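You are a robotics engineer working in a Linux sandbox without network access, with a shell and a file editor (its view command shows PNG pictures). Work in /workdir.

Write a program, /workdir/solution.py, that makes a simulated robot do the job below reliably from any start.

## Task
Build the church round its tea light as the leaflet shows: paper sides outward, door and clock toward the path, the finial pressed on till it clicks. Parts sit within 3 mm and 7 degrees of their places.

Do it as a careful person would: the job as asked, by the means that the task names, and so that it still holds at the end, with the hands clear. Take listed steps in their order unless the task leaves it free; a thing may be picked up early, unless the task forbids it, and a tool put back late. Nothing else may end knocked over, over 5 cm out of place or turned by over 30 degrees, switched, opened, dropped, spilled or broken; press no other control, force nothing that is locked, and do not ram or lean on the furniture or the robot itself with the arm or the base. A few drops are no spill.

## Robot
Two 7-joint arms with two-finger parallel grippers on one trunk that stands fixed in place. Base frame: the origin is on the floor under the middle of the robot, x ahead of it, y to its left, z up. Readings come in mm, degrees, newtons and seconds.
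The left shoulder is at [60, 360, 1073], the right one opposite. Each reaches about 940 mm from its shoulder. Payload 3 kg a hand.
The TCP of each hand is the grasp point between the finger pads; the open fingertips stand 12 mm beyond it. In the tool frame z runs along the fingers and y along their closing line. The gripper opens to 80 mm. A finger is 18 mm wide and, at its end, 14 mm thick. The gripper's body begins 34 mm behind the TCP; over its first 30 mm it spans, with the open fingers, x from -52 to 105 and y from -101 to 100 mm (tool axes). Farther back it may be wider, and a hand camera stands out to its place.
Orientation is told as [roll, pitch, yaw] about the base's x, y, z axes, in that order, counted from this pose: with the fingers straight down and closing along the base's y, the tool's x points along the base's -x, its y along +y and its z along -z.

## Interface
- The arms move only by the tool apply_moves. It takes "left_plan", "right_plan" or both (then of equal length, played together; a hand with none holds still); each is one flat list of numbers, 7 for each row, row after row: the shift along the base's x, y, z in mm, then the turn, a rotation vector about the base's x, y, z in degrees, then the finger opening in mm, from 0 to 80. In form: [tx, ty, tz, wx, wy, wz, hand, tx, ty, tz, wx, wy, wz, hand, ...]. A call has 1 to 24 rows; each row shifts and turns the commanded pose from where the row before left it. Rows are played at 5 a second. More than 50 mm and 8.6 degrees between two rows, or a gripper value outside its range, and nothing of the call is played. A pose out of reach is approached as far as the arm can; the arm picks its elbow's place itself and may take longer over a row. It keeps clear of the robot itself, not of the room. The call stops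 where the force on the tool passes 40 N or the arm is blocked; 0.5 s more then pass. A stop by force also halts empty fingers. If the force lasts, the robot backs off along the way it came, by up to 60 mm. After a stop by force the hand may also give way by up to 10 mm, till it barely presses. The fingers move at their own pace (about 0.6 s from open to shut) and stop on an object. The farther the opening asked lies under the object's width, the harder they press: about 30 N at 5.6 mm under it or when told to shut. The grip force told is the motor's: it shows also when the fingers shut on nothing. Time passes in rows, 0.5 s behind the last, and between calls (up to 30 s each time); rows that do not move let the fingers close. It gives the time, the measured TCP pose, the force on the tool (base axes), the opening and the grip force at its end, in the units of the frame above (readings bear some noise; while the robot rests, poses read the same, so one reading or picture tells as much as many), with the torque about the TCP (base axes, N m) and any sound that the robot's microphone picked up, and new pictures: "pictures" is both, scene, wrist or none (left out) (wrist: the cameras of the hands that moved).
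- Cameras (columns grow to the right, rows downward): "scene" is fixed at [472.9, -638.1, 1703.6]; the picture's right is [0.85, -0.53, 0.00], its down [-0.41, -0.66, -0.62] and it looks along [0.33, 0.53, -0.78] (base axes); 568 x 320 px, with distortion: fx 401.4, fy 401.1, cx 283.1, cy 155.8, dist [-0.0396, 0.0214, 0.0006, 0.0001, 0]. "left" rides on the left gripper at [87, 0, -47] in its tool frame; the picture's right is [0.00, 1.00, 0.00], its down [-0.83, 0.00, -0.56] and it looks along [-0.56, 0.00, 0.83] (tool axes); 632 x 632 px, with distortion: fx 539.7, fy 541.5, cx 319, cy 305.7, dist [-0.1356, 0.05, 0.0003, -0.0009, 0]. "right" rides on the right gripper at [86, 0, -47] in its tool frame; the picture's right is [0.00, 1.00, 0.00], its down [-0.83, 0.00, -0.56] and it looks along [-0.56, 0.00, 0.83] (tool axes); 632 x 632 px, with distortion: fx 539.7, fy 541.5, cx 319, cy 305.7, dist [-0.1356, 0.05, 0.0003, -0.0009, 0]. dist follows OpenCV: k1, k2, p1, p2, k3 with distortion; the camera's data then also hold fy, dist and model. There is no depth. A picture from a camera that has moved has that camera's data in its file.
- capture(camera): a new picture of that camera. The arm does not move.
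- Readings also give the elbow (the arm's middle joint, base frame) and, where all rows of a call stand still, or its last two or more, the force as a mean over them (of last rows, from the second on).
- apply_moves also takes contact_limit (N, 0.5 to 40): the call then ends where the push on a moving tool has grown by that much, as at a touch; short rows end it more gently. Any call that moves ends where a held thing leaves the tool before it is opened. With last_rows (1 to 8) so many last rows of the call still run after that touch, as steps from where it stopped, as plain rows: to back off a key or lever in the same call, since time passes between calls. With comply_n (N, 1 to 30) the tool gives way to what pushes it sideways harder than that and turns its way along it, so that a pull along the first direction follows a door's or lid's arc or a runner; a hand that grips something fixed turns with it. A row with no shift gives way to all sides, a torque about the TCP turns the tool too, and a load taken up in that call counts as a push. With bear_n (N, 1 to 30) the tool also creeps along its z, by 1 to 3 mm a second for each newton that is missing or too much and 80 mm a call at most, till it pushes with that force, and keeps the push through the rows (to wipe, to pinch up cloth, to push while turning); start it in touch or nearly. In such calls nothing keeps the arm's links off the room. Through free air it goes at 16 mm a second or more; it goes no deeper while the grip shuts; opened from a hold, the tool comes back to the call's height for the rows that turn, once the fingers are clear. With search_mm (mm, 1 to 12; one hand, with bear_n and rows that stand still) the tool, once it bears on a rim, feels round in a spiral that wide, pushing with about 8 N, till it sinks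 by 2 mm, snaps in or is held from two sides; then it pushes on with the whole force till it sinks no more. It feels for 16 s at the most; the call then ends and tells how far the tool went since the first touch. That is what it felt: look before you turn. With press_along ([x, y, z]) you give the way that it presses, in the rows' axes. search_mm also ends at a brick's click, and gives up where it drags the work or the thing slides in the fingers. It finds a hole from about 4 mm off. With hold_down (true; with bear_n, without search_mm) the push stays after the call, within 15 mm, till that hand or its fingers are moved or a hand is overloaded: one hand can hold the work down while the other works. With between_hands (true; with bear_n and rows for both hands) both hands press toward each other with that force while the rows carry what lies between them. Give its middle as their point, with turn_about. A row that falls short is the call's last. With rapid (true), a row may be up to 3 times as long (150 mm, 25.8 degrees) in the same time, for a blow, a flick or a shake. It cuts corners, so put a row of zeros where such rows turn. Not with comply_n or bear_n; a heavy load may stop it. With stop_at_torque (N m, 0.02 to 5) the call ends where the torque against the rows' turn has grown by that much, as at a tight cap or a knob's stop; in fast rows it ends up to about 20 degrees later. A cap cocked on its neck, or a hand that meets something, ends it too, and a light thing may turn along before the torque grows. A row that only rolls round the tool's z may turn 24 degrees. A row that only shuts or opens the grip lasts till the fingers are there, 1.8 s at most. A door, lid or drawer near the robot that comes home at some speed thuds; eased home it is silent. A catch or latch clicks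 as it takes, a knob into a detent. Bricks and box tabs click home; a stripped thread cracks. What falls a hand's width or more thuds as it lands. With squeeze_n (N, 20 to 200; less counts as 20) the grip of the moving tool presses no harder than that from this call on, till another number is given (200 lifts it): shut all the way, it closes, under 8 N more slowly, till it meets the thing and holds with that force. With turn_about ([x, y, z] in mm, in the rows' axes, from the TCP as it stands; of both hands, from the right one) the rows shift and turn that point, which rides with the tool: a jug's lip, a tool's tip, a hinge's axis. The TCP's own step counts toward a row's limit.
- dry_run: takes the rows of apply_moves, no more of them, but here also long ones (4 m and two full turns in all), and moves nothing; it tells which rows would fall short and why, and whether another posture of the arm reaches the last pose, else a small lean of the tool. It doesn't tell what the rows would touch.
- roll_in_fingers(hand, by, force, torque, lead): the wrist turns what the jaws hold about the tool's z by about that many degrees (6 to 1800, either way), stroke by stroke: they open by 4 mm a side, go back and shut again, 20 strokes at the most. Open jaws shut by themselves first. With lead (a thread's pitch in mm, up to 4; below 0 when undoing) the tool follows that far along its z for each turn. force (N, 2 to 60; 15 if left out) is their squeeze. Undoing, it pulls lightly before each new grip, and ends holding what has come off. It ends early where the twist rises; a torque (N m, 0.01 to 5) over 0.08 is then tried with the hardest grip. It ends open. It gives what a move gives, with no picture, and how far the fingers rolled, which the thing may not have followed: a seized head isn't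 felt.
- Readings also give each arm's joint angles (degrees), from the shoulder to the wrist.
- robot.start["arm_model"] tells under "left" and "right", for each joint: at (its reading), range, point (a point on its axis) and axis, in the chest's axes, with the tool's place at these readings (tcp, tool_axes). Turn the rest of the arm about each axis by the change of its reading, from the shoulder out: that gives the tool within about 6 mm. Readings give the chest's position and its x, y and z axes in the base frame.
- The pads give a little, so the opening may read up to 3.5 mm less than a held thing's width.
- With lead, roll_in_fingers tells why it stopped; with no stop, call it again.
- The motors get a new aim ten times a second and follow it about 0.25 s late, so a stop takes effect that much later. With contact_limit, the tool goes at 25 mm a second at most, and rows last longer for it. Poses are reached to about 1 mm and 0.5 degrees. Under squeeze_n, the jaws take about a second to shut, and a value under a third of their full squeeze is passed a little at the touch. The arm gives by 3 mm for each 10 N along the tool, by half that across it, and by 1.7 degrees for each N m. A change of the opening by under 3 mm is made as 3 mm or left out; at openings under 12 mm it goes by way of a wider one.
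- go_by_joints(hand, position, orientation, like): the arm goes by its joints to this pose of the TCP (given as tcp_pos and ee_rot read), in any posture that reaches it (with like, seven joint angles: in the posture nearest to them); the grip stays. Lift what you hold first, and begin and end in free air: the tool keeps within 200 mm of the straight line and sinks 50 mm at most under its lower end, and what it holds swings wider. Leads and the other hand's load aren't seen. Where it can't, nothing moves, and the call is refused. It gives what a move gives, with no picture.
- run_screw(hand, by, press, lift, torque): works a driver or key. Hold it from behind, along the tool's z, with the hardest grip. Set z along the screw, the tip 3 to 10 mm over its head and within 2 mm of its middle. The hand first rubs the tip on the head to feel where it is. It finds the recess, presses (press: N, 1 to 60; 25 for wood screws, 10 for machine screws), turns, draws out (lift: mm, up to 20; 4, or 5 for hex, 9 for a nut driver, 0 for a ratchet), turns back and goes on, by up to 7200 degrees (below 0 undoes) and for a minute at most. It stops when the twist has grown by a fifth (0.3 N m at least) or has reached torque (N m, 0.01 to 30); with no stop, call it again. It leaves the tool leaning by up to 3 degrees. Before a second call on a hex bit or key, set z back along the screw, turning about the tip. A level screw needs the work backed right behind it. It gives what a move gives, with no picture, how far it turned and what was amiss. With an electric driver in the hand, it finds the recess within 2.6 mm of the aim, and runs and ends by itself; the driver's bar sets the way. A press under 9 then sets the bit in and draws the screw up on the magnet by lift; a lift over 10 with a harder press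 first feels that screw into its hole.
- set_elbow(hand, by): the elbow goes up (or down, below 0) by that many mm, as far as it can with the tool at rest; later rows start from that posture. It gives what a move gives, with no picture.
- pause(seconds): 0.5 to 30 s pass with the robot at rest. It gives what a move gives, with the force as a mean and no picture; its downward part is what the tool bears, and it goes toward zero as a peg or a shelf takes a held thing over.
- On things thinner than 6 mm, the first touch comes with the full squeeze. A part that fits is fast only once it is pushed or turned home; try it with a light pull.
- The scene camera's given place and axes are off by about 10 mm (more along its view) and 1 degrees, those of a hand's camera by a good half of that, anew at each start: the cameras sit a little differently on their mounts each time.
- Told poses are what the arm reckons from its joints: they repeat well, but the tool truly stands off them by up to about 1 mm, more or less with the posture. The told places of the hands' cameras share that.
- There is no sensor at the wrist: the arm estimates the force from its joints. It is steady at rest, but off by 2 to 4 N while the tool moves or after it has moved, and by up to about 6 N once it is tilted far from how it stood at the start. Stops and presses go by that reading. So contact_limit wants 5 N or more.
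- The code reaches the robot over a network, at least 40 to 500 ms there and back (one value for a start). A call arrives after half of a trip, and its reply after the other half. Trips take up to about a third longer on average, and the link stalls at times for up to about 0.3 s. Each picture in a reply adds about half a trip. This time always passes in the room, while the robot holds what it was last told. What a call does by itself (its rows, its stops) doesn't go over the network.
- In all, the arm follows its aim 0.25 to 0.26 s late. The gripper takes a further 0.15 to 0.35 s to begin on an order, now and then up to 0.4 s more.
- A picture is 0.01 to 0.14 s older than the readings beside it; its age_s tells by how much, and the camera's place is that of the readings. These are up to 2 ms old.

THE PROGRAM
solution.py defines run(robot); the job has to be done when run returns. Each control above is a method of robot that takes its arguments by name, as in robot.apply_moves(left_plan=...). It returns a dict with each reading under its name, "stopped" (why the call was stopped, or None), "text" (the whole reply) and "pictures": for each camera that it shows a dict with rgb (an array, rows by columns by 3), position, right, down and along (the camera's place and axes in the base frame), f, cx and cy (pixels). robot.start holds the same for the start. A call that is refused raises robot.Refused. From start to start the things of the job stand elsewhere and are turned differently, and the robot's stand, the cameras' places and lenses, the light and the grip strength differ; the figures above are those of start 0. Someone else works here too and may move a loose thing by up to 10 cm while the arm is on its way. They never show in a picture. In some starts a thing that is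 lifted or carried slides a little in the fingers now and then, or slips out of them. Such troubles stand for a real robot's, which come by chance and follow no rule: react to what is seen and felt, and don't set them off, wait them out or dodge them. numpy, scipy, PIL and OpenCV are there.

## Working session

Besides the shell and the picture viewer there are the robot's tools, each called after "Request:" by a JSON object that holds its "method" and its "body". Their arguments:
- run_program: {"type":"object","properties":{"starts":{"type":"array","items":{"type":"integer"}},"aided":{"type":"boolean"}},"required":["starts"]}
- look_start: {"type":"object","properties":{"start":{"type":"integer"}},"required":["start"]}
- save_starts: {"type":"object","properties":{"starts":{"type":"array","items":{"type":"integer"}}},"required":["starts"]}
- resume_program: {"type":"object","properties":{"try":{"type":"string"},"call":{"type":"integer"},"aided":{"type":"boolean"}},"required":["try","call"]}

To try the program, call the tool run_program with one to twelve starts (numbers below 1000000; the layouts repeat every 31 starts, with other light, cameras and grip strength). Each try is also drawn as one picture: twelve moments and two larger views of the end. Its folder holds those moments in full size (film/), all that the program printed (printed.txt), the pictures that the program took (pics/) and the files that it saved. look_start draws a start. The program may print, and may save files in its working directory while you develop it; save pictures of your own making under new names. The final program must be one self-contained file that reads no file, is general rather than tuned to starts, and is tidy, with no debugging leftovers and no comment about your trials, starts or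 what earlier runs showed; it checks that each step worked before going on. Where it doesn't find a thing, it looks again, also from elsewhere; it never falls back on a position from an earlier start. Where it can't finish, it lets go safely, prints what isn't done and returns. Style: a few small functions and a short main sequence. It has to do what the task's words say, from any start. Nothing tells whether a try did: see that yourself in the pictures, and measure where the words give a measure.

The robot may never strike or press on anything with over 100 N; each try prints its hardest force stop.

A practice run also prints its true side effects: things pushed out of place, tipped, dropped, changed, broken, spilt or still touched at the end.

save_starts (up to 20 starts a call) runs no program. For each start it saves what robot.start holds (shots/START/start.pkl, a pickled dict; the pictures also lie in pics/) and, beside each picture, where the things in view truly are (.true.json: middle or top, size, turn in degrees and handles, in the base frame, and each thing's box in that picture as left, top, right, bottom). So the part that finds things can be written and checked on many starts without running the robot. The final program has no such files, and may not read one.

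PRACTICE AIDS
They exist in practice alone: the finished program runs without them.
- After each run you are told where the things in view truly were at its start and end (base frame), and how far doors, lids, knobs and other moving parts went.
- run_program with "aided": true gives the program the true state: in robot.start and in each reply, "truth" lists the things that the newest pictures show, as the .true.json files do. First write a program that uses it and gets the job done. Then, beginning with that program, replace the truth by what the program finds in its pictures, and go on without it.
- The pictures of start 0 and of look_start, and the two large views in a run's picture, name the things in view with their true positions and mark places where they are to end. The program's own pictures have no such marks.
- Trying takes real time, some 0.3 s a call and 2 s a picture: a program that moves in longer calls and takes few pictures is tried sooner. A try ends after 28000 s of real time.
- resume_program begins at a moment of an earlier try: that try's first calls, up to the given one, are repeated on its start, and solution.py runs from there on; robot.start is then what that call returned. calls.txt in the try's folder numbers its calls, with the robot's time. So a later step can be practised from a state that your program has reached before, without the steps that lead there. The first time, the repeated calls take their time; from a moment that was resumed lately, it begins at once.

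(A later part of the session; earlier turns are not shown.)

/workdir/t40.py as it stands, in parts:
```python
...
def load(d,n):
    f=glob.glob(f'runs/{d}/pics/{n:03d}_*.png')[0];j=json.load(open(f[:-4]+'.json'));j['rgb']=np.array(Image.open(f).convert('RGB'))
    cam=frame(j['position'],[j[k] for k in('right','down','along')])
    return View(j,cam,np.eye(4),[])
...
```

Request:
{"method": "run_program", "body": {"starts": [298,272,273,274,275,276,277,278,279,280]}}

```text
start 298: the program ran to its end; ended at 988 s after 632 calls; force stops 0; side effects: none; picture: runs/052_start298/film.png
truly, at the start (base frame, mm): church base middle [338.0, -483.0, 951.0], turned -135.0 degrees; battery tea light middle [171.0, -559.0, 928.0], turned -90.0 degrees; window wall middle [456.0, -286.0, 949.0], turned -146.0 degrees; window wall middle [480.0, -321.0, 949.0], turned -146.0 degrees; red door gable middle [503.0, -355.0, 975.0], turned -146.0 degrees; blue window gable middle [527.0, -390.0, 975.0], turned -146.0 degrees; church roof middle [267.0, -682.0, 955.0], turned -140.0 degrees; clock block middle [286.0, -826.0, 929.0], turned 119.0 degrees; belfry middle [163.0, -858.0, 934.0], turned -171.0 degrees; spire middle [90.0, -638.0, 941.0], turned -28.0 degrees; snowy tree middle [738.0, -358.0, 957.0], turned -83.0 degrees; snowy tree middle [630.0, -305.0, 957.0], turned -43.0 degrees; finial middle [125.0, -746.0, 925.0], turned -117.0 degrees; house ornament middle [540.0, -140.0, 919.0], turned -85.0 degrees; red mailer right inner wall middle [612.0, -42.0, 911.0], turned to 0.0 degrees (shut 90.0, open 0.0); red mailer right front ear middle [525.0, 46.0, 911.0], turned to -0.0 degrees (shut 90.0, open 0.0)
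truly, at the end (base frame, mm): church base middle [338.0, -484.0, 951.0], turned -135.0 degrees; window wall middle [372.0, -449.0, 963.0], turned 135.0 degrees; window wall middle [304.0, -517.0, 963.0], turned -45.0 degrees; red door gable middle [302.0, -447.0, 989.0], turned -135.0 degrees; church roof middle [339.0, -484.0, 1040.0], turned -135.0 degrees; clock block middle [321.0, -466.0, 1097.0], turned -136.0 degrees; belfry middle [322.0, -466.0, 1132.0], turned -136.0 degrees; spire middle [321.0, -466.0, 1179.0], turned 135.0 degrees; snowy tree middle [247.0, -532.0, 970.0], turned 95.0 degrees; snowy tree middle [386.0, -394.0, 970.0], turned -14.0 degrees; finial middle [321.0, -466.0, 1218.0], turned -73.0 degrees; house ornament middle [540.0, -140.0, 919.0], turned -85.0 degrees; glitter tin middle [637.0, -140.0, 919.0], turned -90.0 degrees; wall holder middle [491.0, -338.0, 919.0], turned -146.0 degrees; red mailer right inner wall middle [612.0, -42.0, 911.0], turned to 0.0 degrees (shut 90.0, open 0.0); red mailer right wall top middle [612.0, -5.0, 911.0], turned to 0.0 degrees (shut 90.0, open 0.0)
truly, parts that move: red mailer right inner wall turns from 90 (shut) to 0 (open) degrees: 0 at the start, 0 to 0 on the way, 0 at the end; red mailer right front ear turns from 90 (shut) to 0 (open) degrees: -0 at the start, -0 to -0 on the way, -0 at the end; red mailer left front ear turns from 90 (shut) to 0 (open) degrees: -0 at the start, -0 to -0 on the way, -0 at the end; red mailer right wall top turns from 90 (shut) to 0 (open) degrees: 0 at the start, 0 to 0 on the way, 0 at the end

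start 272: the program ran to its end; ended at 954 s after 542 calls; force stops 0; side effects: none; picture: runs/052_start272/film.png
truly, at the start (base frame, mm): church base middle [652.0, -32.0, 951.0], turned -90.0 degrees; battery tea light middle [576.0, -201.0, 928.0], turned -52.0 degrees; window wall middle [609.0, 249.0, 949.0], turned -113.0 degrees; window wall middle [648.0, 233.0, 949.0], turned -113.0 degrees; red door gable middle [686.0, 216.0, 975.0], turned -113.0 degrees; blue window gable middle [725.0, 200.0, 975.0], turned -113.0 degrees; church roof middle [794.0, -227.0, 955.0], turned 62.0 degrees; clock block middle [639.0, -269.0, 929.0], turned 126.0 degrees; belfry middle [553.0, -334.0, 934.0], turned -108.0 degrees; spire middle [657.0, -388.0, 941.0], turned -171.0 degrees; snowy tree middle [755.0, 389.0, 957.0], turned 79.0 degrees; snowy tree middle [845.0, 314.0, 957.0], turned 14.0 degrees; finial middle [758.0, -457.0, 919.0], turned 28.0 degrees; wall holder middle [667.0, 225.0, 919.0], turned -113.0 degrees; house ornament middle [552.0, 354.0, 919.0], turned -40.0 degrees; glitter tin middle [620.0, 422.0, 919.0], turned -45.0 degrees
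truly, at the end (base frame, mm): church base middle [652.0, -32.0, 951.0], turned -90.0 degrees; window wall middle [652.0, -80.0, 963.0], turned 0.0 degrees; red door gable middle [600.0, -32.0, 989.0], turned -90.0 degrees; church roof middle [653.0, -32.0, 1040.0], turned -90.0 degrees; clock block middle [628.0, -32.0, 1097.0], turned -90.0 degrees; belfry middle [627.0, -32.0, 1132.0], turned 180.0 degrees; spire middle [627.0, -32.0, 1179.0], turned 0.0 degrees; snowy tree middle [622.0, -130.0, 970.0], turned 137.0 degrees; snowy tree middle [622.0, 66.0, 970.0], turned -92.0 degrees; finial middle [627.0, -32.0, 1218.0], turned -48.0 degrees; red mailer front wall middle [325.0, 558.0, 911.0], turned to 0.0 degrees (shut 90.0, open 0.0); red mailer right front ear middle [410.0, 475.0, 911.0], turned to -0.0 degrees (shut 90.0, open 0.0); red mailer middle [387.0, 620.0, 911.0], turned -45.0 degrees; red mailer right outer wall middle [480.0, 526.0, 911.0], turned to -0.0 degrees (shut 90.0, open 0.0); red mailer left front ear middle [242.0, 643.0, 911.0], turned to -0.0 degrees (shut 90.0, open 0.0); red mailer right wall top middle [507.0, 500.0, 911.0], turned to 0.0 degrees (shut 90.0, open 0.0)
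truly, parts that move: red mailer front wall turns from 90 (shut) to 0 (open) degrees: 0 at the start, 0 to 0 on the way, 0 at the end; red mailer right front ear turns from 90 (shut) to 0 (open) degrees: -0 at the start, -0 to -0 on the way, -0 at the end; red mailer right inner wall turns from 90 (shut) to 0 (open) degrees: 0 at the start, 0 to 0 on the way, 0 at the end; red mailer right wall top turns from 90 (shut) to 0 (open) degrees: 0 at the start, 0 to 0 on the way, 0 at the end; red mailer right outer wall turns from 90 (shut) to 0 (open) degrees: -0 at the start, -0 to -0 on the way, -0 at the end; red mailer left front ear turns from 90 (shut) to 0 (open) degrees: -0 at the start, -0 to -0 on the way, -0 at the end

start 273: the program ran to its end; ended at 808 s after 534 calls; force stops 0; side effects: none; picture: runs/052_start273/film.png
truly, at the start (base frame, mm): church base middle [652.0, -32.0, 951.0], turned -90.0 degrees; battery tea light middle [546.0, -193.0, 928.0], turned -98.0 degrees; window wall middle [600.0, 218.0, 949.0], turned -102.0 degrees; window wall middle [641.0, 209.0, 949.0], turned -102.0 degrees; red door gable middle [682.0, 201.0, 975.0], turned -102.0 degrees; blue window gable middle [723.0, 192.0, 975.0], turned -102.0 degrees; church roof middle [718.0, -226.0, 955.0], turned -77.0 degrees; clock block middle [589.0, -276.0, 929.0], turned -74.0 degrees; belfry middle [597.0, -359.0, 934.0], turned -102.0 degrees; spire middle [660.0, -399.0, 941.0], turned 9.0 degrees; snowy tree middle [711.0, 355.0, 957.0], turned -68.0 degrees; snowy tree middle [780.0, 106.0, 957.0], turned -25.0 degrees; finial middle [792.0, -352.0, 919.0], turned 77.0 degrees; wall holder middle [661.0, 205.0, 919.0], turned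 -102.0 degrees; house ornament middle [552.0, 354.0, 919.0], turned -40.0 degrees
truly, at the end (base frame, mm): church base middle [651.0, -32.0, 951.0], turned -90.0 degrees; window wall middle [651.0, -80.0, 963.0], turned 0.0 degrees; red door gable middle [600.0, -32.0, 989.0], turned -90.0 degrees; church roof middle [652.0, -32.0, 1040.0], turned -90.0 degrees; clock block middle [627.0, -31.0, 1097.0], turned -90.0 degrees; belfry middle [627.0, -31.0, 1132.0], turned -90.0 degrees; spire middle [627.0, -31.0, 1179.0], turned -180.0 degrees; snowy tree middle [621.0, -130.0, 970.0], turned -10.0 degrees; snowy tree middle [622.0, 66.0, 970.0], turned -26.0 degrees; finial middle [627.0, -31.0, 1218.0], turned -153.0 degrees; red mailer front wall middle [325.0, 558.0, 911.0], turned to 0.0 degrees (shut 90.0, open 0.0); red mailer right front ear middle [410.0, 475.0, 911.0], turned to -0.0 degrees (shut 90.0, open 0.0); red mailer middle [387.0, 620.0, 911.0], turned -45.0 degrees; red mailer left front ear middle [242.0, 643.0, 911.0], turned to -0.0 degrees (shut 90.0, open 0.0); red mailer right outer wall middle [480.0, 526.0, 911.0], turned to -0.0 degrees (shut 90.0, open 0.0); red mailer right wall top middle [507.0, 500.0, 911.0], turned to 0.0 degrees (shut 90.0, open 0.0)
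truly, parts that move: red mailer right front ear turns from 90 (shut) to 0 (open) degrees: -0 at the start, -0 to -0 on the way, -0 at the end; red mailer right inner wall turns from 90 (shut) to 0 (open) degrees: 0 at the start, 0 to 0 on the way, 0 at the end; red mailer front wall turns from 90 (shut) to 0 (open) degrees: 0 at the start, 0 to 0 on the way, 0 at the end; red mailer right wall top turns from 90 (shut) to 0 (open) degrees: 0 at the start, 0 to 0 on the way, 0 at the end; red mailer right outer wall turns from 90 (shut) to 0 (open) degrees: -0 at the start, -0 to -0 on the way, -0 at the end; red mailer left front ear turns from 90 (shut) to 0 (open) degrees: -0 at the start, -0 to -0 on the way, -0 at the end

start 274: the program ran to its end; ended at 865 s after 533 calls; force stops 0; side effects: none; picture: runs/052_start274/film.png
truly, at the start (base frame, mm): church base middle [652.0, -32.0, 951.0], turned -90.0 degrees; battery tea light middle [558.0, -196.0, 928.0], turned -140.0 degrees; window wall middle [652.0, 182.0, 949.0], turned -101.0 degrees; window wall middle [694.0, 173.0, 949.0], turned -101.0 degrees; red door gable middle [735.0, 165.0, 975.0], turned -101.0 degrees; blue window gable middle [776.0, 157.0, 975.0], turned -101.0 degrees; church roof middle [695.0, -247.0, 955.0], turned -114.0 degrees; clock block middle [598.0, -312.0, 929.0], turned -92.0 degrees; belfry middle [650.0, -382.0, 934.0], turned 47.0 degrees; spire middle [857.0, -408.0, 941.0], turned 151.0 degrees; snowy tree middle [572.0, 244.0, 957.0], turned -26.0 degrees; snowy tree middle [708.0, 363.0, 957.0], turned -128.0 degrees; finial middle [767.0, -379.0, 919.0], turned 88.0 degrees; wall holder middle [714.0, 169.0, 919.0],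 turned -101.0 degrees; glitter tin middle [620.0, 422.0, 919.0], turned -45.0 degrees
truly, at the end (base frame, mm): church base middle [652.0, -32.0, 951.0], turned -90.0 degrees; window wall middle [652.0, -80.0, 963.0], turned 0.0 degrees; red door gable middle [600.0, -31.0, 989.0], turned -90.0 degrees; church roof middle [652.0, -32.0, 1040.0], turned -90.0 degrees; clock block middle [627.0, -32.0, 1097.0], turned -90.0 degrees; belfry middle [627.0, -31.0, 1132.0], turned 91.0 degrees; spire middle [627.0, -31.0, 1179.0], turned 1.0 degrees; snowy tree middle [622.0, -129.0, 970.0], turned -132.0 degrees; snowy tree middle [622.0, 66.0, 970.0], turned 127.0 degrees; finial middle [627.0, -31.0, 1218.0], turned -144.0 degrees; red mailer front wall middle [325.0, 558.0, 911.0], turned to 0.0 degrees (shut 90.0, open 0.0); red mailer right front ear middle [409.0, 475.0, 911.0], turned to -0.0 degrees (shut 90.0, open 0.0); red mailer middle [387.0, 620.0, 911.0], turned -45.0 degrees; red mailer right outer wall middle [480.0, 527.0, 911.0], turned to -0.0 degrees (shut 90.0, open 0.0); red mailer left front ear middle [241.0, 643.0, 911.0], turned to -0.0 degrees (shut 90.0, open 0.0); red mailer right wall top middle [507.0, 500.0, 911.0], turned to 0.0 degrees (shut 90.0, open 0.0)
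truly, parts that move: red mailer front wall turns from 90 (shut) to 0 (open) degrees: 0 at the start, 0 to 0 on the way, 0 at the end; red mailer right outer wall turns from 90 (shut) to 0 (open) degrees: -0 at the start, -0 to -0 on the way, -0 at the end; red mailer left front ear turns from 90 (shut) to 0 (open) degrees: -0 at the start, -0 to -0 on the way, -0 at the end; red mailer right inner wall turns from 90 (shut) to 0 (open) degrees: 0 at the start, 0 to 0 on the way, 0 at the end; red mailer right front ear turns from 90 (shut) to 0 (open) degrees: -0 at the start, -0 to -0 on the way, -0 at the end; red mailer right wall top turns from 90 (shut) to 0 (open) degrees: 0 at the start, 0 to 0 on the way, 0 at the end

start 275: the program ran to its end; ended at 1105 s after 581 calls; force stops 0; side effects: none; picture: runs/052_start275/film.png
truly, at the start (base frame, mm): church base middle [652.0, -32.0, 951.0], turned -90.0 degrees; battery tea light middle [860.0, -389.0, 928.0], turned -19.0 degrees; window wall middle [602.0, 184.0, 949.0], turned -98.0 degrees; window wall middle [643.0, 178.0, 949.0], turned -98.0 degrees; red door gable middle [685.0, 172.0, 975.0], turned -98.0 degrees; blue window gable middle [726.0, 166.0, 975.0], turned -98.0 degrees; church roof middle [730.0, -267.0, 955.0], turned -60.0 degrees; clock block middle [640.0, -339.0, 929.0], turned -53.0 degrees; belfry middle [570.0, -303.0, 934.0], turned -118.0 degrees; spire middle [581.0, -231.0, 941.0], turned -112.0 degrees; snowy tree middle [743.0, 384.0, 957.0], turned -17.0 degrees; snowy tree middle [817.0, 250.0, 957.0], turned -40.0 degrees; finial middle [665.0, -418.0, 919.0], turned -114.0 degrees; wall holder middle [664.0, 175.0, 919.0], turned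 -98.0 degrees; house ornament middle [552.0, 354.0, 919.0], turned -40.0 degrees
truly, at the end (base frame, mm): church base middle [652.0, -32.0, 951.0], turned -90.0 degrees; window wall middle [652.0, -80.0, 963.0], turned 0.0 degrees; window wall middle [652.0, 16.0, 963.0], turned 180.0 degrees; red door gable middle [600.0, -32.0, 989.0], turned -90.0 degrees; church roof middle [652.0, -32.0, 1040.0], turned -90.0 degrees; clock block middle [627.0, -32.0, 1097.0], turned -90.0 degrees; belfry middle [626.0, -32.0, 1132.0], turned -90.0 degrees; spire middle [626.0, -32.0, 1179.0], turned 90.0 degrees; snowy tree middle [622.0, -130.0, 970.0], turned 43.0 degrees; snowy tree middle [622.0, 66.0, 970.0], turned -149.0 degrees; finial middle [626.0, -32.0, 1218.0], turned -154.0 degrees
truly, parts that move: red mailer front wall turns from 90 (shut) to 0 (open) degrees: 0 at the start, 0 to 0 on the way, 0 at the end; red mailer right front ear turns from 90 (shut) to 0 (open) degrees: -0 at the start, -0 to -0 on the way, -0 at the end; red mailer right outer wall turns from 90 (shut) to 0 (open) degrees: -0 at the start, -0 to -0 on the way, -0 at the end

start 276: the program ran to its end; ended at 990 s after 545 calls; force stops 0; side effects: none; picture: runs/052_start276/film.png
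truly, at the start (base frame, mm): church base middle [652.0, -32.0, 951.0], turned -90.0 degrees; battery tea light middle [720.0, -242.0, 928.0], turned -26.0 degrees; window wall middle [595.0, 180.0, 949.0], turned -81.0 degrees; window wall middle [637.0, 186.0, 949.0], turned -81.0 degrees; red door gable middle [678.0, 193.0, 975.0], turned -81.0 degrees; blue window gable middle [720.0, 199.0, 975.0], turned -81.0 degrees; church roof middle [835.0, -314.0, 955.0], turned -140.0 degrees; clock block middle [596.0, -247.0, 929.0], turned 114.0 degrees; belfry middle [642.0, -354.0, 934.0], turned -104.0 degrees; spire middle [721.0, -355.0, 941.0], turned -138.0 degrees; snowy tree middle [700.0, 359.0, 957.0], turned -62.0 degrees; snowy tree middle [780.0, 373.0, 957.0], turned -96.0 degrees; finial middle [686.0, -313.0, 919.0], turned 95.0 degrees; wall holder middle [658.0, 190.0, 919.0], turned -81.0 degrees; house ornament middle [552.0, 354.0, 919.0], turned -40.0 degrees; glitter tin middle [620.0, 422.0, 919.0], turned -45.0 degrees
truly, at the end (base frame, mm): church base middle [652.0, -32.0, 951.0], turned -90.0 degrees; window wall middle [652.0, -80.0, 963.0], turned 0.0 degrees; red door gable middle [600.0, -32.0, 989.0], turned -90.0 degrees; church roof middle [653.0, -32.0, 1040.0], turned -90.0 degrees; clock block middle [628.0, -32.0, 1097.0], turned -90.0 degrees; belfry middle [627.0, -32.0, 1132.0], turned -180.0 degrees; spire middle [628.0, -32.0, 1179.0], turned 1.0 degrees; snowy tree middle [622.0, -130.0, 970.0], turned -3.0 degrees; snowy tree middle [622.0, 66.0, 970.0], turned 159.0 degrees; finial middle [628.0, -32.0, 1218.0], turned -146.0 degrees; red mailer front wall middle [325.0, 558.0, 911.0], turned to 0.0 degrees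 (shut 90.0, open 0.0); red mailer right front ear middle [410.0, 475.0, 911.0], turned to -0.0 degrees (shut 90.0, open 0.0); red mailer middle [387.0, 620.0, 911.0], turned -45.0 degrees; red mailer left front ear middle [242.0, 643.0, 911.0], turned to -0.0 degrees (shut 90.0, open 0.0); red mailer right outer wall middle [480.0, 526.0, 911.0], turned to -0.0 degrees (shut 90.0, open 0.0); red mailer right wall top middle [507.0, 500.0, 911.0], turned to 0.0 degrees (shut 90.0, open 0.0)
truly, parts that move: red mailer front wall turns from 90 (shut) to 0 (open) degrees: 0 at the start, 0 to 0 on the way, 0 at the end; red mailer left front ear turns from 90 (shut) to 0 (open) degrees: -0 at the start, -0 to -0 on the way, -0 at the end; red mailer right outer wall turns from 90 (shut) to 0 (open) degrees: -0 at the start, -0 to -0 on the way, -0 at the end; red mailer right front ear turns from 90 (shut) to 0 (open) degrees: -0 at the start, -0 to -0 on the way, -0 at the end; red mailer right wall top turns from 90 (shut) to 0 (open) degrees: 0 at the start, 0 to 0 on the way, 0 at the end

start 277: the program ran to its end; ended at 903 s after 551 calls; force stops 0; side effects: none; picture: runs/052_start277/film.png
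truly, at the start (base frame, mm): church base middle [652.0, -32.0, 951.0], turned -90.0 degrees; battery tea light middle [546.0, -271.0, 928.0], turned 78.0 degrees; window wall middle [601.0, 199.0, 949.0], turned -111.0 degrees; window wall middle [640.0, 184.0, 949.0], turned -111.0 degrees; red door gable middle [679.0, 169.0, 975.0], turned -111.0 degrees; blue window gable middle [719.0, 154.0, 975.0], turned -111.0 degrees; church roof middle [705.0, -244.0, 955.0], turned -90.0 degrees; clock block middle [865.0, -323.0, 929.0], turned 171.0 degrees; belfry middle [676.0, -400.0, 934.0], turned -6.0 degrees; spire middle [861.0, -421.0, 941.0], turned 139.0 degrees; snowy tree middle [674.0, 355.0, 957.0], turned 100.0 degrees; snowy tree middle [747.0, 272.0, 957.0], turned -72.0 degrees; finial middle [774.0, -453.0, 919.0], turned -158.0 degrees; wall holder middle [660.0, 177.0, 919.0], turned -111.0 degrees; house ornament middle [551.0, 354.0, 919.0], turned -40.0 degrees
truly, at the end (base frame, mm): church base middle [652.0, -32.0, 951.0], turned -90.0 degrees; window wall middle [652.0, -80.0, 963.0], turned 0.0 degrees; red door gable middle [599.0, -31.0, 989.0], turned -90.0 degrees; church roof middle [652.0, -31.0, 1040.0], turned -90.0 degrees; clock block middle [627.0, -31.0, 1097.0], turned -90.0 degrees; belfry middle [627.0, -31.0, 1132.0], turned -89.0 degrees; spire middle [628.0, -31.0, 1179.0], turned -179.0 degrees; snowy tree middle [622.0, -129.0, 970.0], turned 159.0 degrees; snowy tree middle [621.0, 67.0, 970.0], turned -177.0 degrees; finial middle [628.0, -31.0, 1218.0], turned -153.0 degrees; red mailer front wall middle [325.0, 558.0, 911.0], turned to 0.0 degrees (shut 90.0, open 0.0); red mailer right front ear middle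 [409.0, 475.0, 911.0], turned to -0.0 degrees (shut 90.0, open 0.0); red mailer middle [387.0, 620.0, 911.0], turned -45.0 degrees; red mailer right outer wall middle [480.0, 527.0, 911.0], turned to -0.0 degrees (shut 90.0, open 0.0); red mailer left front ear middle [241.0, 643.0, 911.0], turned to -0.0 degrees (shut 90.0, open 0.0); red mailer right wall top middle [507.0, 500.0, 911.0], turned to 0.0 degrees (shut 90.0, open 0.0)
truly, parts that move: red mailer front wall turns from 90 (shut) to 0 (open) degrees: 0 at the start, 0 to 0 on the way, 0 at the end; red mailer left front ear turns from 90 (shut) to 0 (open) degrees: -0 at the start, -0 to -0 on the way, -0 at the end; red mailer right inner wall turns from 90 (shut) to 0 (open) degrees: 0 at the start, 0 to 0 on the way, 0 at the end; red mailer left outer wall turns from 90 (shut) to 0 (open) degrees: -0 at the start, -0 to -0 on the way, -0 at the end; red mailer right front ear turns from 90 (shut) to 0 (open) degrees: -0 at the start, -0 to -0 on the way, -0 at the end; red mailer right outer wall turns from 90 (shut) to 0 (open) degrees: -0 at the start, -0 to -0 on the way, -0 at the end; red mailer right wall top turns from 90 (shut) to 0 (open) degrees: 0 at the start, 0 to 0 on the way, 0 at the end

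start 278: the program ran to its end; ended at 933 s after 527 calls; force stops 0; side effects: none; picture: runs/052_start278/film.png
truly, at the start (base frame, mm): church base middle [652.0, -32.0, 951.0], turned -90.0 degrees; battery tea light middle [545.0, -192.0, 928.0], turned -35.0 degrees; window wall middle [593.0, 185.0, 949.0], turned -94.0 degrees; window wall middle [635.0, 182.0, 949.0], turned -94.0 degrees; red door gable middle [677.0, 178.0, 975.0], turned -94.0 degrees; blue window gable middle [719.0, 175.0, 975.0], turned -94.0 degrees; church roof middle [706.0, -242.0, 955.0], turned -82.0 degrees; clock block middle [842.0, -376.0, 929.0], turned 180.0 degrees; belfry middle [549.0, -292.0, 934.0], turned 70.0 degrees; spire middle [765.0, -476.0, 941.0], turned -160.0 degrees; snowy tree middle [798.0, 273.0, 957.0], turned -13.0 degrees; snowy tree middle [726.0, 327.0, 957.0], turned 77.0 degrees; finial middle [637.0, -342.0, 919.0], turned 135.0 degrees; wall holder middle [656.0, 180.0, 919.0], turned -94.0 degrees; house ornament middle [552.0, 354.0, 919.0], turned -40.0 degrees
truly, at the end (base frame, mm): church base middle [652.0, -32.0, 951.0], turned -90.0 degrees; window wall middle [652.0, -80.0, 963.0], turned 0.0 degrees; window wall middle [652.0, 16.0, 963.0], turned -180.0 degrees; red door gable middle [600.0, -32.0, 989.0], turned -90.0 degrees; church roof middle [652.0, -32.0, 1040.0], turned -90.0 degrees; clock block middle [627.0, -32.0, 1097.0], turned -90.0 degrees; belfry middle [627.0, -31.0, 1132.0], turned 90.0 degrees; spire middle [626.0, -31.0, 1179.0], turned 90.0 degrees; snowy tree middle [622.0, 67.0, 970.0], turned -118.0 degrees; snowy tree middle [622.0, -130.0, 970.0], turned 136.0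 degrees; finial middle [626.0, -31.0, 1218.0], turned -159.0 degrees; red mailer right inner wall middle [533.0, 474.0, 911.0], turned to 0.0 degrees (shut 90.0, open 0.0)
truly, parts that move: red mailer right inner wall turns from 90 (shut) to 0 (open) degrees: 0 at the start, 0 to 0 on the way, 0 at the end; red mailer front wall turns from 90 (shut) to 0 (open) degrees: 0 at the start, 0 to 0 on the way, 0 at the end; red mailer right outer wall turns from 90 (shut) to 0 (open) degrees: -0 at the start, -0 to -0 on the way, -0 at the end; red mailer right wall top turns from 90 (shut) to 0 (open) degrees: 0 at the start, 0 to 0 on the way, 0 at the end

start 279: the program ran to its end; ended at 1075 s after 578 calls; force stops 0; side effects: none; picture: runs/052_start279/film.png
truly, at the start (base frame, mm): church base middle [652.0, -32.0, 951.0], turned -90.0 degrees; battery tea light middle [562.0, -196.0, 928.0], turned 26.0 degrees; window wall middle [598.0, 233.0, 949.0], turned -115.0 degrees; window wall middle [636.0, 215.0, 949.0], turned -115.0 degrees; red door gable middle [674.0, 197.0, 975.0], turned -115.0 degrees; blue window gable middle [712.0, 179.0, 975.0], turned -115.0 degrees; church roof middle [705.0, -244.0, 955.0], turned -90.0 degrees; clock block middle [766.0, -364.0, 929.0], turned 34.0 degrees; belfry middle [632.0, -359.0, 934.0], turned 50.0 degrees; spire middle [896.0, -335.0, 941.0], turned -126.0 degrees; snowy tree middle [682.0, 354.0, 957.0], turned 13.0 degrees; snowy tree middle [753.0, 300.0, 957.0], turned 166.0 degrees; finial middle [818.0, -333.0, 919.0], turned -25.0 degrees; wall holder middle [655.0, 206.0, 919.0], turned -115.0 degrees; house ornament middle [552.0, 354.0, 919.0], turned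 -40.0 degrees; glitter tin middle [620.0, 422.0, 919.0], turned -45.0 degrees
truly, at the end (base frame, mm): church base middle [652.0, -32.0, 951.0], turned -90.0 degrees; window wall middle [652.0, -80.0, 963.0], turned 0.0 degrees; window wall middle [651.0, 17.0, 963.0], turned 180.0 degrees; red door gable middle [600.0, -31.0, 989.0], turned -90.0 degrees; church roof middle [652.0, -32.0, 1040.0], turned -90.0 degrees; clock block middle [627.0, -31.0, 1097.0], turned -90.0 degrees; belfry middle [627.0, -31.0, 1132.0], turned -180.0 degrees; spire middle [627.0, -31.0, 1179.0], turned -180.0 degrees; snowy tree middle [622.0, -130.0, 970.0], turned 73.0 degrees; snowy tree middle [621.0, 67.0, 970.0], turned 59.0 degrees; finial middle [626.0, -31.0, 1218.0], turned -147.0 degrees; red mailer right inner wall middle [533.0, 474.0, 911.0], turned to 0.0 degrees (shut 90.0, open 0.0)
truly, parts that move: red mailer right inner wall turns from 90 (shut) to 0 (open) degrees: 0 at the start, 0 to 0 on the way, 0 at the end; red mailer front wall turns from 90 (shut) to 0 (open) degrees: 0 at the start, 0 to 0 on the way, 0 at the end; red mailer right front ear turns from 90 (shut) to 0 (open) degrees: -0 at the start, -0 to -0 on the way, -0 at the end

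start 280: the program ran to its end; ended at 933 s after 538 calls; force stops 0; side effects: none; picture: runs/052_start280/film.png
truly, at the start (base frame, mm): church base middle [652.0, -32.0, 951.0], turned -90.0 degrees; battery tea light middle [574.0, -212.0, 928.0], turned -55.0 degrees; window wall middle [595.0, 201.0, 949.0], turned -105.0 degrees; window wall middle [636.0, 190.0, 949.0], turned -105.0 degrees; red door gable middle [676.0, 179.0, 975.0], turned -105.0 degrees; blue window gable middle [717.0, 169.0, 975.0], turned -105.0 degrees; church roof middle [705.0, -244.0, 955.0], turned -90.0 degrees; clock block middle [603.0, -293.0, 929.0], turned -56.0 degrees; belfry middle [848.0, -354.0, 934.0], turned 95.0 degrees; spire middle [662.0, -385.0, 941.0], turned -133.0 degrees; snowy tree middle [690.0, 370.0, 957.0], turned 101.0 degrees; snowy tree middle [847.0, 113.0, 957.0], turned -171.0 degrees; finial middle [776.0, -450.0, 919.0], turned 138.0 degrees; wall holder middle [656.0, 185.0, 919.0], turned -105.0 degrees; house ornament middle [552.0, 354.0, 919.0], turned -40.0 degrees
truly, at the end (base frame, mm): church base middle [652.0, -32.0, 951.0], turned -90.0 degrees; window wall middle [652.0, -80.0, 963.0], turned 0.0 degrees; red door gable middle [600.0, -32.0, 989.0], turned -90.0 degrees; church roof middle [653.0, -32.0, 1040.0], turned -90.0 degrees; clock block middle [628.0, -32.0, 1097.0], turned -90.0 degrees; belfry middle [628.0, -32.0, 1132.0], turned -90.0 degrees; spire middle [627.0, -31.0, 1179.0], turned 1.0 degrees; snowy tree middle [622.0, -129.0, 970.0], turned -18.0 degrees; snowy tree middle [622.0, 66.0, 970.0], turned 98.0 degrees; finial middle [627.0, -31.0, 1218.0], turned -144.0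 degrees; red mailer right inner wall middle [533.0, 474.0, 911.0], turned to 0.0 degrees (shut 90.0, open 0.0)
truly, parts that move: red mailer right inner wall turns from 90 (shut) to 0 (open) degrees: 0 at the start, 0 to 0 on the way, 0 at the end; red mailer front wall turns from 90 (shut) to 0 (open) degrees: 0 at the start, 0 to 0 on the way, 0 at the end; red mailer right front ear turns from 90 (shut) to 0 (open) degrees: -0 at the start, -0 to -0 on the way, -0 at the end
```

```bash
cd /workdir && cat > t42.py <<'E'
import glob,json,os,sys,cv2,numpy as np
from PIL import Image
for s in sys.argv[2:]:
    d=f'runs/{sys.argv[1]}_start{s}'
    fs=sorted(glob.glob(d+'/pics/*.json'),key=lambda f:int(os.path.basename(f).split('_')[0]))
    print(s,len(fs),' '.join(os.path.basename(f)[:-5].replace('_right','r').replace('_left','l')+':'+','.join(str(int(x/10)) for x in json.load(open(f))['position']) for f in fs[10:]))
E
python3 t42.py 052 298 275 279 273; for s in 272 274 276 277 278 280; do echo $s $(ls runs/052_start$s/pics/*.png | wc -l); done
python3 - <<'E'
import cv2,numpy as np
ims=[]
for s in (298,272,273,274,275,276,277,278,279,280):
    im=cv2.imread(f'/workdir/runs/052_start{s}/film/'+sorted(__import__('os').listdir(f'/workdir/runs/052_start{s}/film'))[-1])
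    im=cv2.resize(im,(568,320));cv2.putText(im,str(s),(5,20),0,.7,(0,255,255),2);ims.append(im)
ims+= [ims[0]*0]*2
cv2.imwrite('/workdir/my/b.png',np.vstack([np.hstack(ims[i:i+3]) for i in range(0,12,3)]))
E
```

```text
298 72 035r:30,-45,122 039r:35,-44,122 043r:36,-18,115 053r:15,-86,130 063r:13,-52,108 088r:32,-73,121 094r:11,-61,121 100r:-5,-80,121 107r:22,-67,114 115r:7,-92,114 121r:15,-89,102 134r:40,-55,99 150r:40,-55,101 159r:34,-44,119 165r:37,-39,104 180r:39,-60,106 197r:39,-60,103 206r:43,-29,112 218r:35,-43,115 234r:35,-43,111 241r:46,-42,114 255r:42,-47,117 271r:42,-47,114 276r:48,-37,116 288r:28,-46,118 305r:28,-46,115 313r:21,-62,113 325r:28,-43,118 344r:28,-43,119 351r:34,-79,106 361r:27,-41,118 377r:27,-41,120 387r:17,-95,103 397r:38,-53,119 413r:38,-53,121 422r:11,-60,107 434r:29,-49,127 449r:29,-49,129 458r:15,-84,100 469r:41,-51,125 492r:41,-51,127 500r:28,-24,135 505r:62,-31,110 512r:72,-37,111 525r:25,-51,108 541r:25,-51,110 548r:22,-49,122 555r:7,-67,110 562r:52,-26,111 568r:59,-30,111 581r:35,-41,108 596r:35,-41,108 604r:35,-41,109 615r:57,-30,110 621r:52,-26,111 627r:59,-30,111 640r:35,-41,108 657r:35,-41,110 664r:36,-25,118 668r:28,-24,135 674r:22,-49,122 681r:7,-67,110
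275 67 048l:46,-17,108 059r:77,-24,109 062r:68,-6,122 066r:46,-18,109 070r:53,6,118 076r:52,-43,112 085r:93,-39,106 100r:70,-13,110 105r:67,-32,121 111r:71,-51,121 117r:96,-36,118 119r:96,-36,118 125r:75,-10,132 131r:97,-36,108 151r:66,-9,108 159r:67,-4,106 174r:65,-11,101 190r:65,-11,103 201l:59,16,112 216l:67,-7,115 234l:67,-8,111 241l:64,20,112 254l:67,1,115 271l:67,1,111 281l:71,8,112 295l:70,5,115 311l:70,5,111 315l:69,25,112 327l:59,5,115 342l:59,5,111 351r:63,-32,109 362r:54,-3,114 378r:54,-3,116 387r:69,-40,104 398r:62,-11,116 415r:62,-11,118 421r:52,-37,106 432r:62,-11,121 447r:62,-11,123 454r:54,-21,107 467r:66,-3,127 482r:66,-3,129 493r:68,-38,107 504r:54,-7,119 529r:54,-7,120 536l:63,34,110 546l:78,38,111 558l:64,-9,108 574l:63,-9,110 581l:41,-20,110 586l:70,20,110 592l:71,24,101 605l:64,16,98 620l:64,16,100 627l:45,20,110 632l:40,-3,135 635l:41,-20,110
279 65 043l:47,-19,107 056r:76,-23,109 059r:68,-5,121 063r:47,-18,109 067r:53,6,117 071r:75,-22,111 078r:50,-13,103 095r:73,-3,100 111r:73,-3,103 123l:59,22,113 138l:66,-7,115 159l:66,-7,112 170r:58,10,103 184r:53,1,106 201r:53,1,103 211l:67,10,112 225l:70,5,115 244l:70,5,111 250l:70,27,112 261l:59,5,115 282l:59,5,111 292r:76,-24,109 304r:70,-3,113 320r:70,-3,115 330r:72,-29,103 343r:70,-3,116 360r:70,-3,118 368r:57,-42,105 379r:70,-3,121 395r:70,-3,123 402r:83,-41,98 414r:52,-3,118 430r:52,-3,120 438r:74,-30,103 450r:72,-16,121 453r:63,-26,121 459r:72,-49,121 465r:76,-26,112 472r:81,-53,113 479r:71,-39,103 490r:66,-6,116 515r:66,-6,118 522r:41,-3,134 529l:57,31,110 538l:72,35,111 551l:64,-9,108 566l:64,-9,110 573l:41,-20,110 578l:64,25,110 585l:65,30,101 597l:64,16,98 615l:64,16,100 621l:45,20,110 626l:40,-3,135 630l:41,-20,110
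273 59 042l:64,-7,123 052r:77,-24,109 055r:68,-6,122 058r:46,-18,109 064r:53,6,118 071r:50,-11,104 088r:73,-3,101 106r:73,-3,103 117r:44,4,107 127l:59,19,112 143l:67,-7,115 160l:67,-8,111 171r:61,8,104 184r:52,1,106 202r:52,1,103 213l:70,10,112 227l:70,5,115 243l:70,5,111 247l:69,28,112 259l:59,5,115 275l:59,5,111 286r:77,-21,109 298r:71,-3,114 313r:71,-3,116 320r:44,4,117 327r:61,-35,104 338r:62,-11,116 353r:62,-11,118 361r:68,-37,106 372r:71,-3,121 387r:71,-3,123 396r:61,-40,107 408r:66,-3,127 426r:66,-3,129 434r:78,-39,107 446r:54,-7,119 470r:54,-7,120 477r:40,-3,135 483l:60,31,110 492l:75,35,111 505l:64,-9,108 522l:63,-9,110 529l:41,-20,110 535l:66,10,110 542l:80,20,101 554l:64,16,98 570l:64,15,101 579l:40,-3,135 582l:41,-20,110
272 60
274 58
276 60
277 62
278 59
280 60
```

View /workdir/my/b.png

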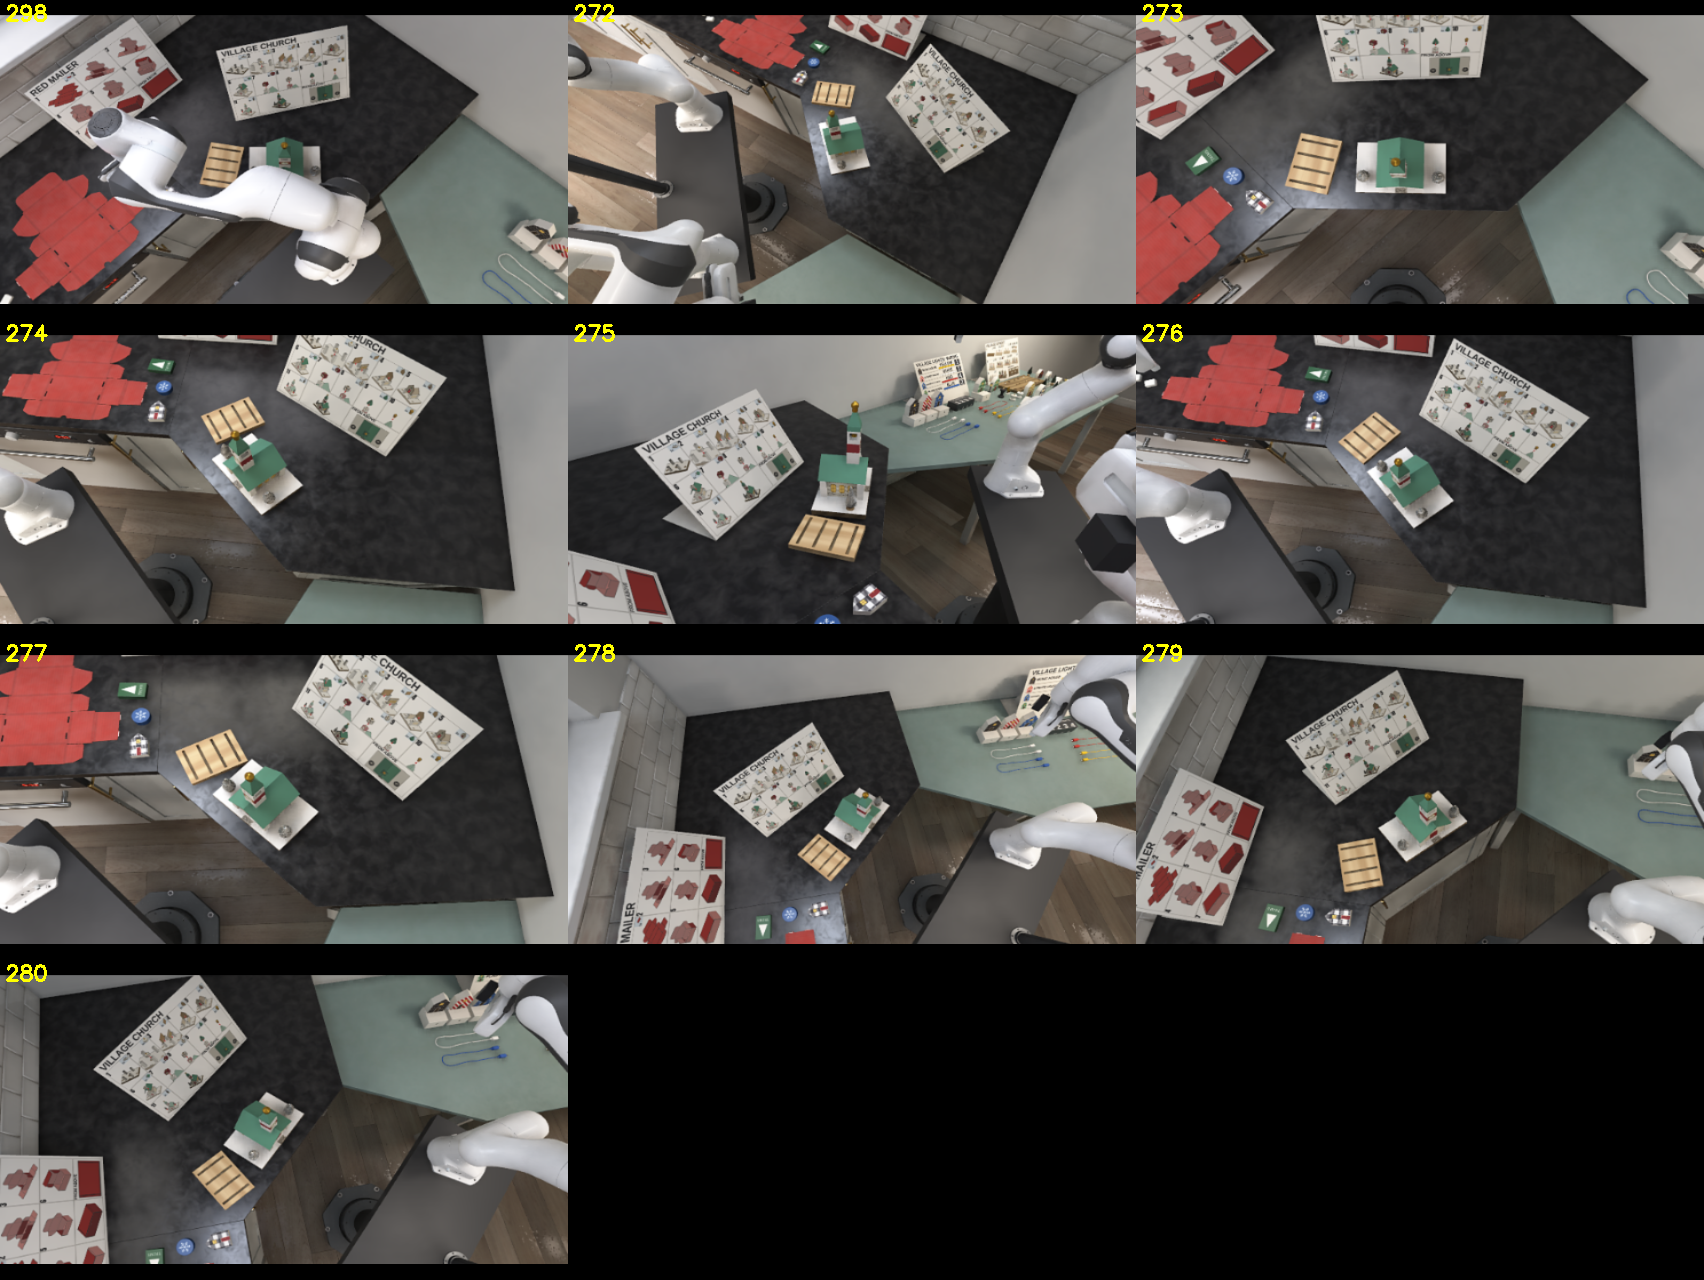

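```bash
cd /workdir && cmp solution.py bak/solution_052.py && echo same && cat pm.py && cat t42.py && ls | head -80
```

```text
same
# montage of a run's own pictures: pm.py RUN_startN SIZE n...
import sys,glob,cv2,numpy as np,json
d=sys.argv[1];size=int(sys.argv[2]);ims=[]
for n in sys.argv[3:]:
    f=sorted(glob.glob(f'runs/{d}/pics/{int(n):03d}_*.png'))[0];im=cv2.resize(cv2.imread(f)[::-1,::-1].copy(),(size,size),interpolation=cv2.INTER_AREA)
    j=json.load(open(f[:-4]+'.json'))
    cv2.putText(im,f.split('/')[-1][:-4]+' '+str([int(x) for x in j['position']]),(5,size-8),0,.5,(0,255,255),2);ims.append(im)
c=2 if len(ims) in(2,4) else min(3,len(ims))
while len(ims)%c: ims.append(ims[0]*0)
cv2.imwrite('my/a.png',np.vstack([np.hstack(ims[i:i+c]) for i in range(0,len(ims),c)]))
import glob,json,os,sys,cv2,numpy as np
from PIL import Image
for s in sys.argv[2:]:
    d=f'runs/{sys.argv[1]}_start{s}'
    fs=sorted(glob.glob(d+'/pics/*.json'),key=lambda f:int(os.path.basename(f).split('_')[0]))
    print(s,len(fs),' '.join(os.path.basename(f)[:-5].replace('_right','r').replace('_left','l')+':'+','.join(str(int(x/10)) for x in json.load(open(f))['position']) for f in fs[10:]))
bak
build.py
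dev.py
dv.py
ed.py
f0.py
f1.py
f2.py
f3.py
f4.py
f5.py
fin.py
kp.py
lg.sh
mem.py
mem2.py
mk.sh
mont.py
mv.py
my
nv.py
old
ov.py
pics
pm.py
pv.py
rp.py
runs
shots
sm.py
solution.py
src
start0
t1.py
t10.py
t10b.py
t11.py
t12.py
t13.py
t14.py
t15.py
t16.py
t17.py
t18.py
t19.py
t2.py
t20.py
t21.py
t22.py
t23.py
t24.py
t25.py
t26.py
t27.py
t28.py
t29.py
t3.py
t30.py
t31.py
t32.py
t33.py
t34.py
t35.py
t36.py
t4.py
t40.py
t41.py
t42.py
t5.py
t6.py
t7.py
t8.py
t9.py
tp.py
v.py
x_drop.py
x_e1.py
x_feel.py
x_fw.py
x_inj.py
```

```bash
cd /workdir && ls -d */052* 2>/dev/null | head -20; python3 t42.py 052 298 2>&1 | head -120
```

```text
runs/052_start272
runs/052_start273
runs/052_start274
runs/052_start275
runs/052_start276
runs/052_start277
runs/052_start278
runs/052_start279
runs/052_start280
runs/052_start298
298 72 035r:30,-45,122 039r:35,-44,122 043r:36,-18,115 053r:15,-86,130 063r:13,-52,108 088r:32,-73,121 094r:11,-61,121 100r:-5,-80,121 107r:22,-67,114 115r:7,-92,114 121r:15,-89,102 134r:40,-55,99 150r:40,-55,101 159r:34,-44,119 165r:37,-39,104 180r:39,-60,106 197r:39,-60,103 206r:43,-29,112 218r:35,-43,115 234r:35,-43,111 241r:46,-42,114 255r:42,-47,117 271r:42,-47,114 276r:48,-37,116 288r:28,-46,118 305r:28,-46,115 313r:21,-62,113 325r:28,-43,118 344r:28,-43,119 351r:34,-79,106 361r:27,-41,118 377r:27,-41,120 387r:17,-95,103 397r:38,-53,119 413r:38,-53,121 422r:11,-60,107 434r:29,-49,127 449r:29,-49,129 458r:15,-84,100 469r:41,-51,125 492r:41,-51,127 500r:28,-24,135 505r:62,-31,110 512r:72,-37,111 525r:25,-51,108 541r:25,-51,110 548r:22,-49,122 555r:7,-67,110 562r:52,-26,111 568r:59,-30,111 581r:35,-41,108 596r:35,-41,108 604r:35,-41,109 615r:57,-30,110 621r:52,-26,111 627r:59,-30,111 640r:35,-41,108 657r:35,-41,110 664r:36,-25,118 668r:28,-24,135 674r:22,-49,122 681r:7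,-67,110
```

```bash
cd /workdir && python3 pm.py 052_start298 400 53 63 88 121 568 581 596 604 615 && cp my/a.png my/chk298.png; python3 t42.py 052 275 279; sed -n '60,135p' runs/052_start298/calls.txt | cut -c1-200
```

```text
275 67 048l:46,-17,108 059r:77,-24,109 062r:68,-6,122 066r:46,-18,109 070r:53,6,118 076r:52,-43,112 085r:93,-39,106 100r:70,-13,110 105r:67,-32,121 111r:71,-51,121 117r:96,-36,118 119r:96,-36,118 125r:75,-10,132 131r:97,-36,108 151r:66,-9,108 159r:67,-4,106 174r:65,-11,101 190r:65,-11,103 201l:59,16,112 216l:67,-7,115 234l:67,-8,111 241l:64,20,112 254l:67,1,115 271l:67,1,111 281l:71,8,112 295l:70,5,115 311l:70,5,111 315l:69,25,112 327l:59,5,115 342l:59,5,111 351r:63,-32,109 362r:54,-3,114 378r:54,-3,116 387r:69,-40,104 398r:62,-11,116 415r:62,-11,118 421r:52,-37,106 432r:62,-11,121 447r:62,-11,123 454r:54,-21,107 467r:66,-3,127 482r:66,-3,129 493r:68,-38,107 504r:54,-7,119 529r:54,-7,120 536l:63,34,110 546l:78,38,111 558l:64,-9,108 574l:63,-9,110 581l:41,-20,110 586l:70,20,110 592l:71,24,101 605l:64,16,98 620l:64,16,100 627l:45,20,110 632l:40,-3,135 635l:41,-20,110
279 65 043l:47,-19,107 056r:76,-23,109 059r:68,-5,121 063r:47,-18,109 067r:53,6,117 071r:75,-22,111 078r:50,-13,103 095r:73,-3,100 111r:73,-3,103 123l:59,22,113 138l:66,-7,115 159l:66,-7,112 170r:58,10,103 184r:53,1,106 201r:53,1,103 211l:67,10,112 225l:70,5,115 244l:70,5,111 250l:70,27,112 261l:59,5,115 282l:59,5,111 292r:76,-24,109 304r:70,-3,113 320r:70,-3,115 330r:72,-29,103 343r:70,-3,116 360r:70,-3,118 368r:57,-42,105 379r:70,-3,121 395r:70,-3,123 402r:83,-41,98 414r:52,-3,118 430r:52,-3,120 438r:74,-30,103 450r:72,-16,121 453r:63,-26,121 459r:72,-49,121 465r:76,-26,112 472r:81,-53,113 479r:71,-39,103 490r:66,-6,116 515r:66,-6,118 522r:41,-3,134 529l:57,31,110 538l:72,35,111 551l:64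,-9,108 566l:64,-9,110 573l:41,-20,110 578l:64,25,110 585l:65,30,101 597l:64,16,98 615l:64,16,100 621l:45,20,110 626l:40,-3,135 630l:41,-20,110
60 147.1 s apply_moves
61 148.6 s apply_moves
62 149.8 s apply_moves
63 151.3 s go_by_joints
64 153.2 s go_by_joints
65 155.1 s go_by_joints
66 157.1 s go_by_joints
67 159.0 s go_by_joints
68 160.0 s apply_moves
69 161.3 s apply_moves
70 163.7 s go_by_joints
71 165.6 s go_by_joints
72 166.4 s go_by_joints
73 167.4 s apply_moves
74 168.7 s apply_moves
75 171.0 s go_by_joints
76 173.0 s go_by_joints
77 173.8 s go_by_joints
78 174.8 s apply_moves
79 187.3 s apply_moves
80 189.7 s go_by_joints
81 191.6 s go_by_joints
82 193.4 s go_by_joints
83 194.2 s go_by_joints
84 195.3 s apply_moves
85 196.6 s apply_moves
86 198.9 s go_by_joints
87 200.9 s go_by_joints
88 202.8 s go_by_joints
89 204.7 s go_by_joints
90 205.5 s go_by_joints
91 206.5 s apply_moves
92 216.1 s apply_moves
93 218.1 s go_by_joints
94 219.1 s go_by_joints
95 222.2 s apply_moves
96 223.3 s apply_moves
97 226.1 s apply_moves
98 228.3 s apply_moves
99 229.3 s apply_moves
100 231.1 s apply_moves
101 233.1 s apply_moves
102 234.8 s apply_moves
103 236.3 s go_by_joints
104 238.5 s go_by_joints
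105 239.5 s go_by_joints
106 244.3 s apply_moves
107 245.3 s apply_moves
108 246.7 s apply_moves
109 247.5 s apply_moves
110 248.3 s apply_moves
111 249.1 s apply_moves
112 249.9 s apply_moves
113 250.7 s apply_moves
114 251.5 s apply_moves
115 252.3 s apply_moves
116 253.2 s apply_moves
117 254.0 s apply_moves
118 254.8 s apply_moves
119 256.0 s apply_moves
120 257.2 s apply_moves
121 258.8 s apply_moves
122 259.8 s apply_moves
123 262.3 s apply_moves
124 263.5 s apply_moves
125 265.0 s go_by_joints
126 267.1 s go_by_joints
127 269.2 s go_by_joints
128 271.3 s go_by_joints
129 273.4 s go_by_joints
130 274.4 s apply_moves
131 276.6 s apply_moves
132 279.2 s go_by_joints
133 281.3 s go_by_joints
134 282.3 s go_by_joints
135 283.9 s apply_moves
```

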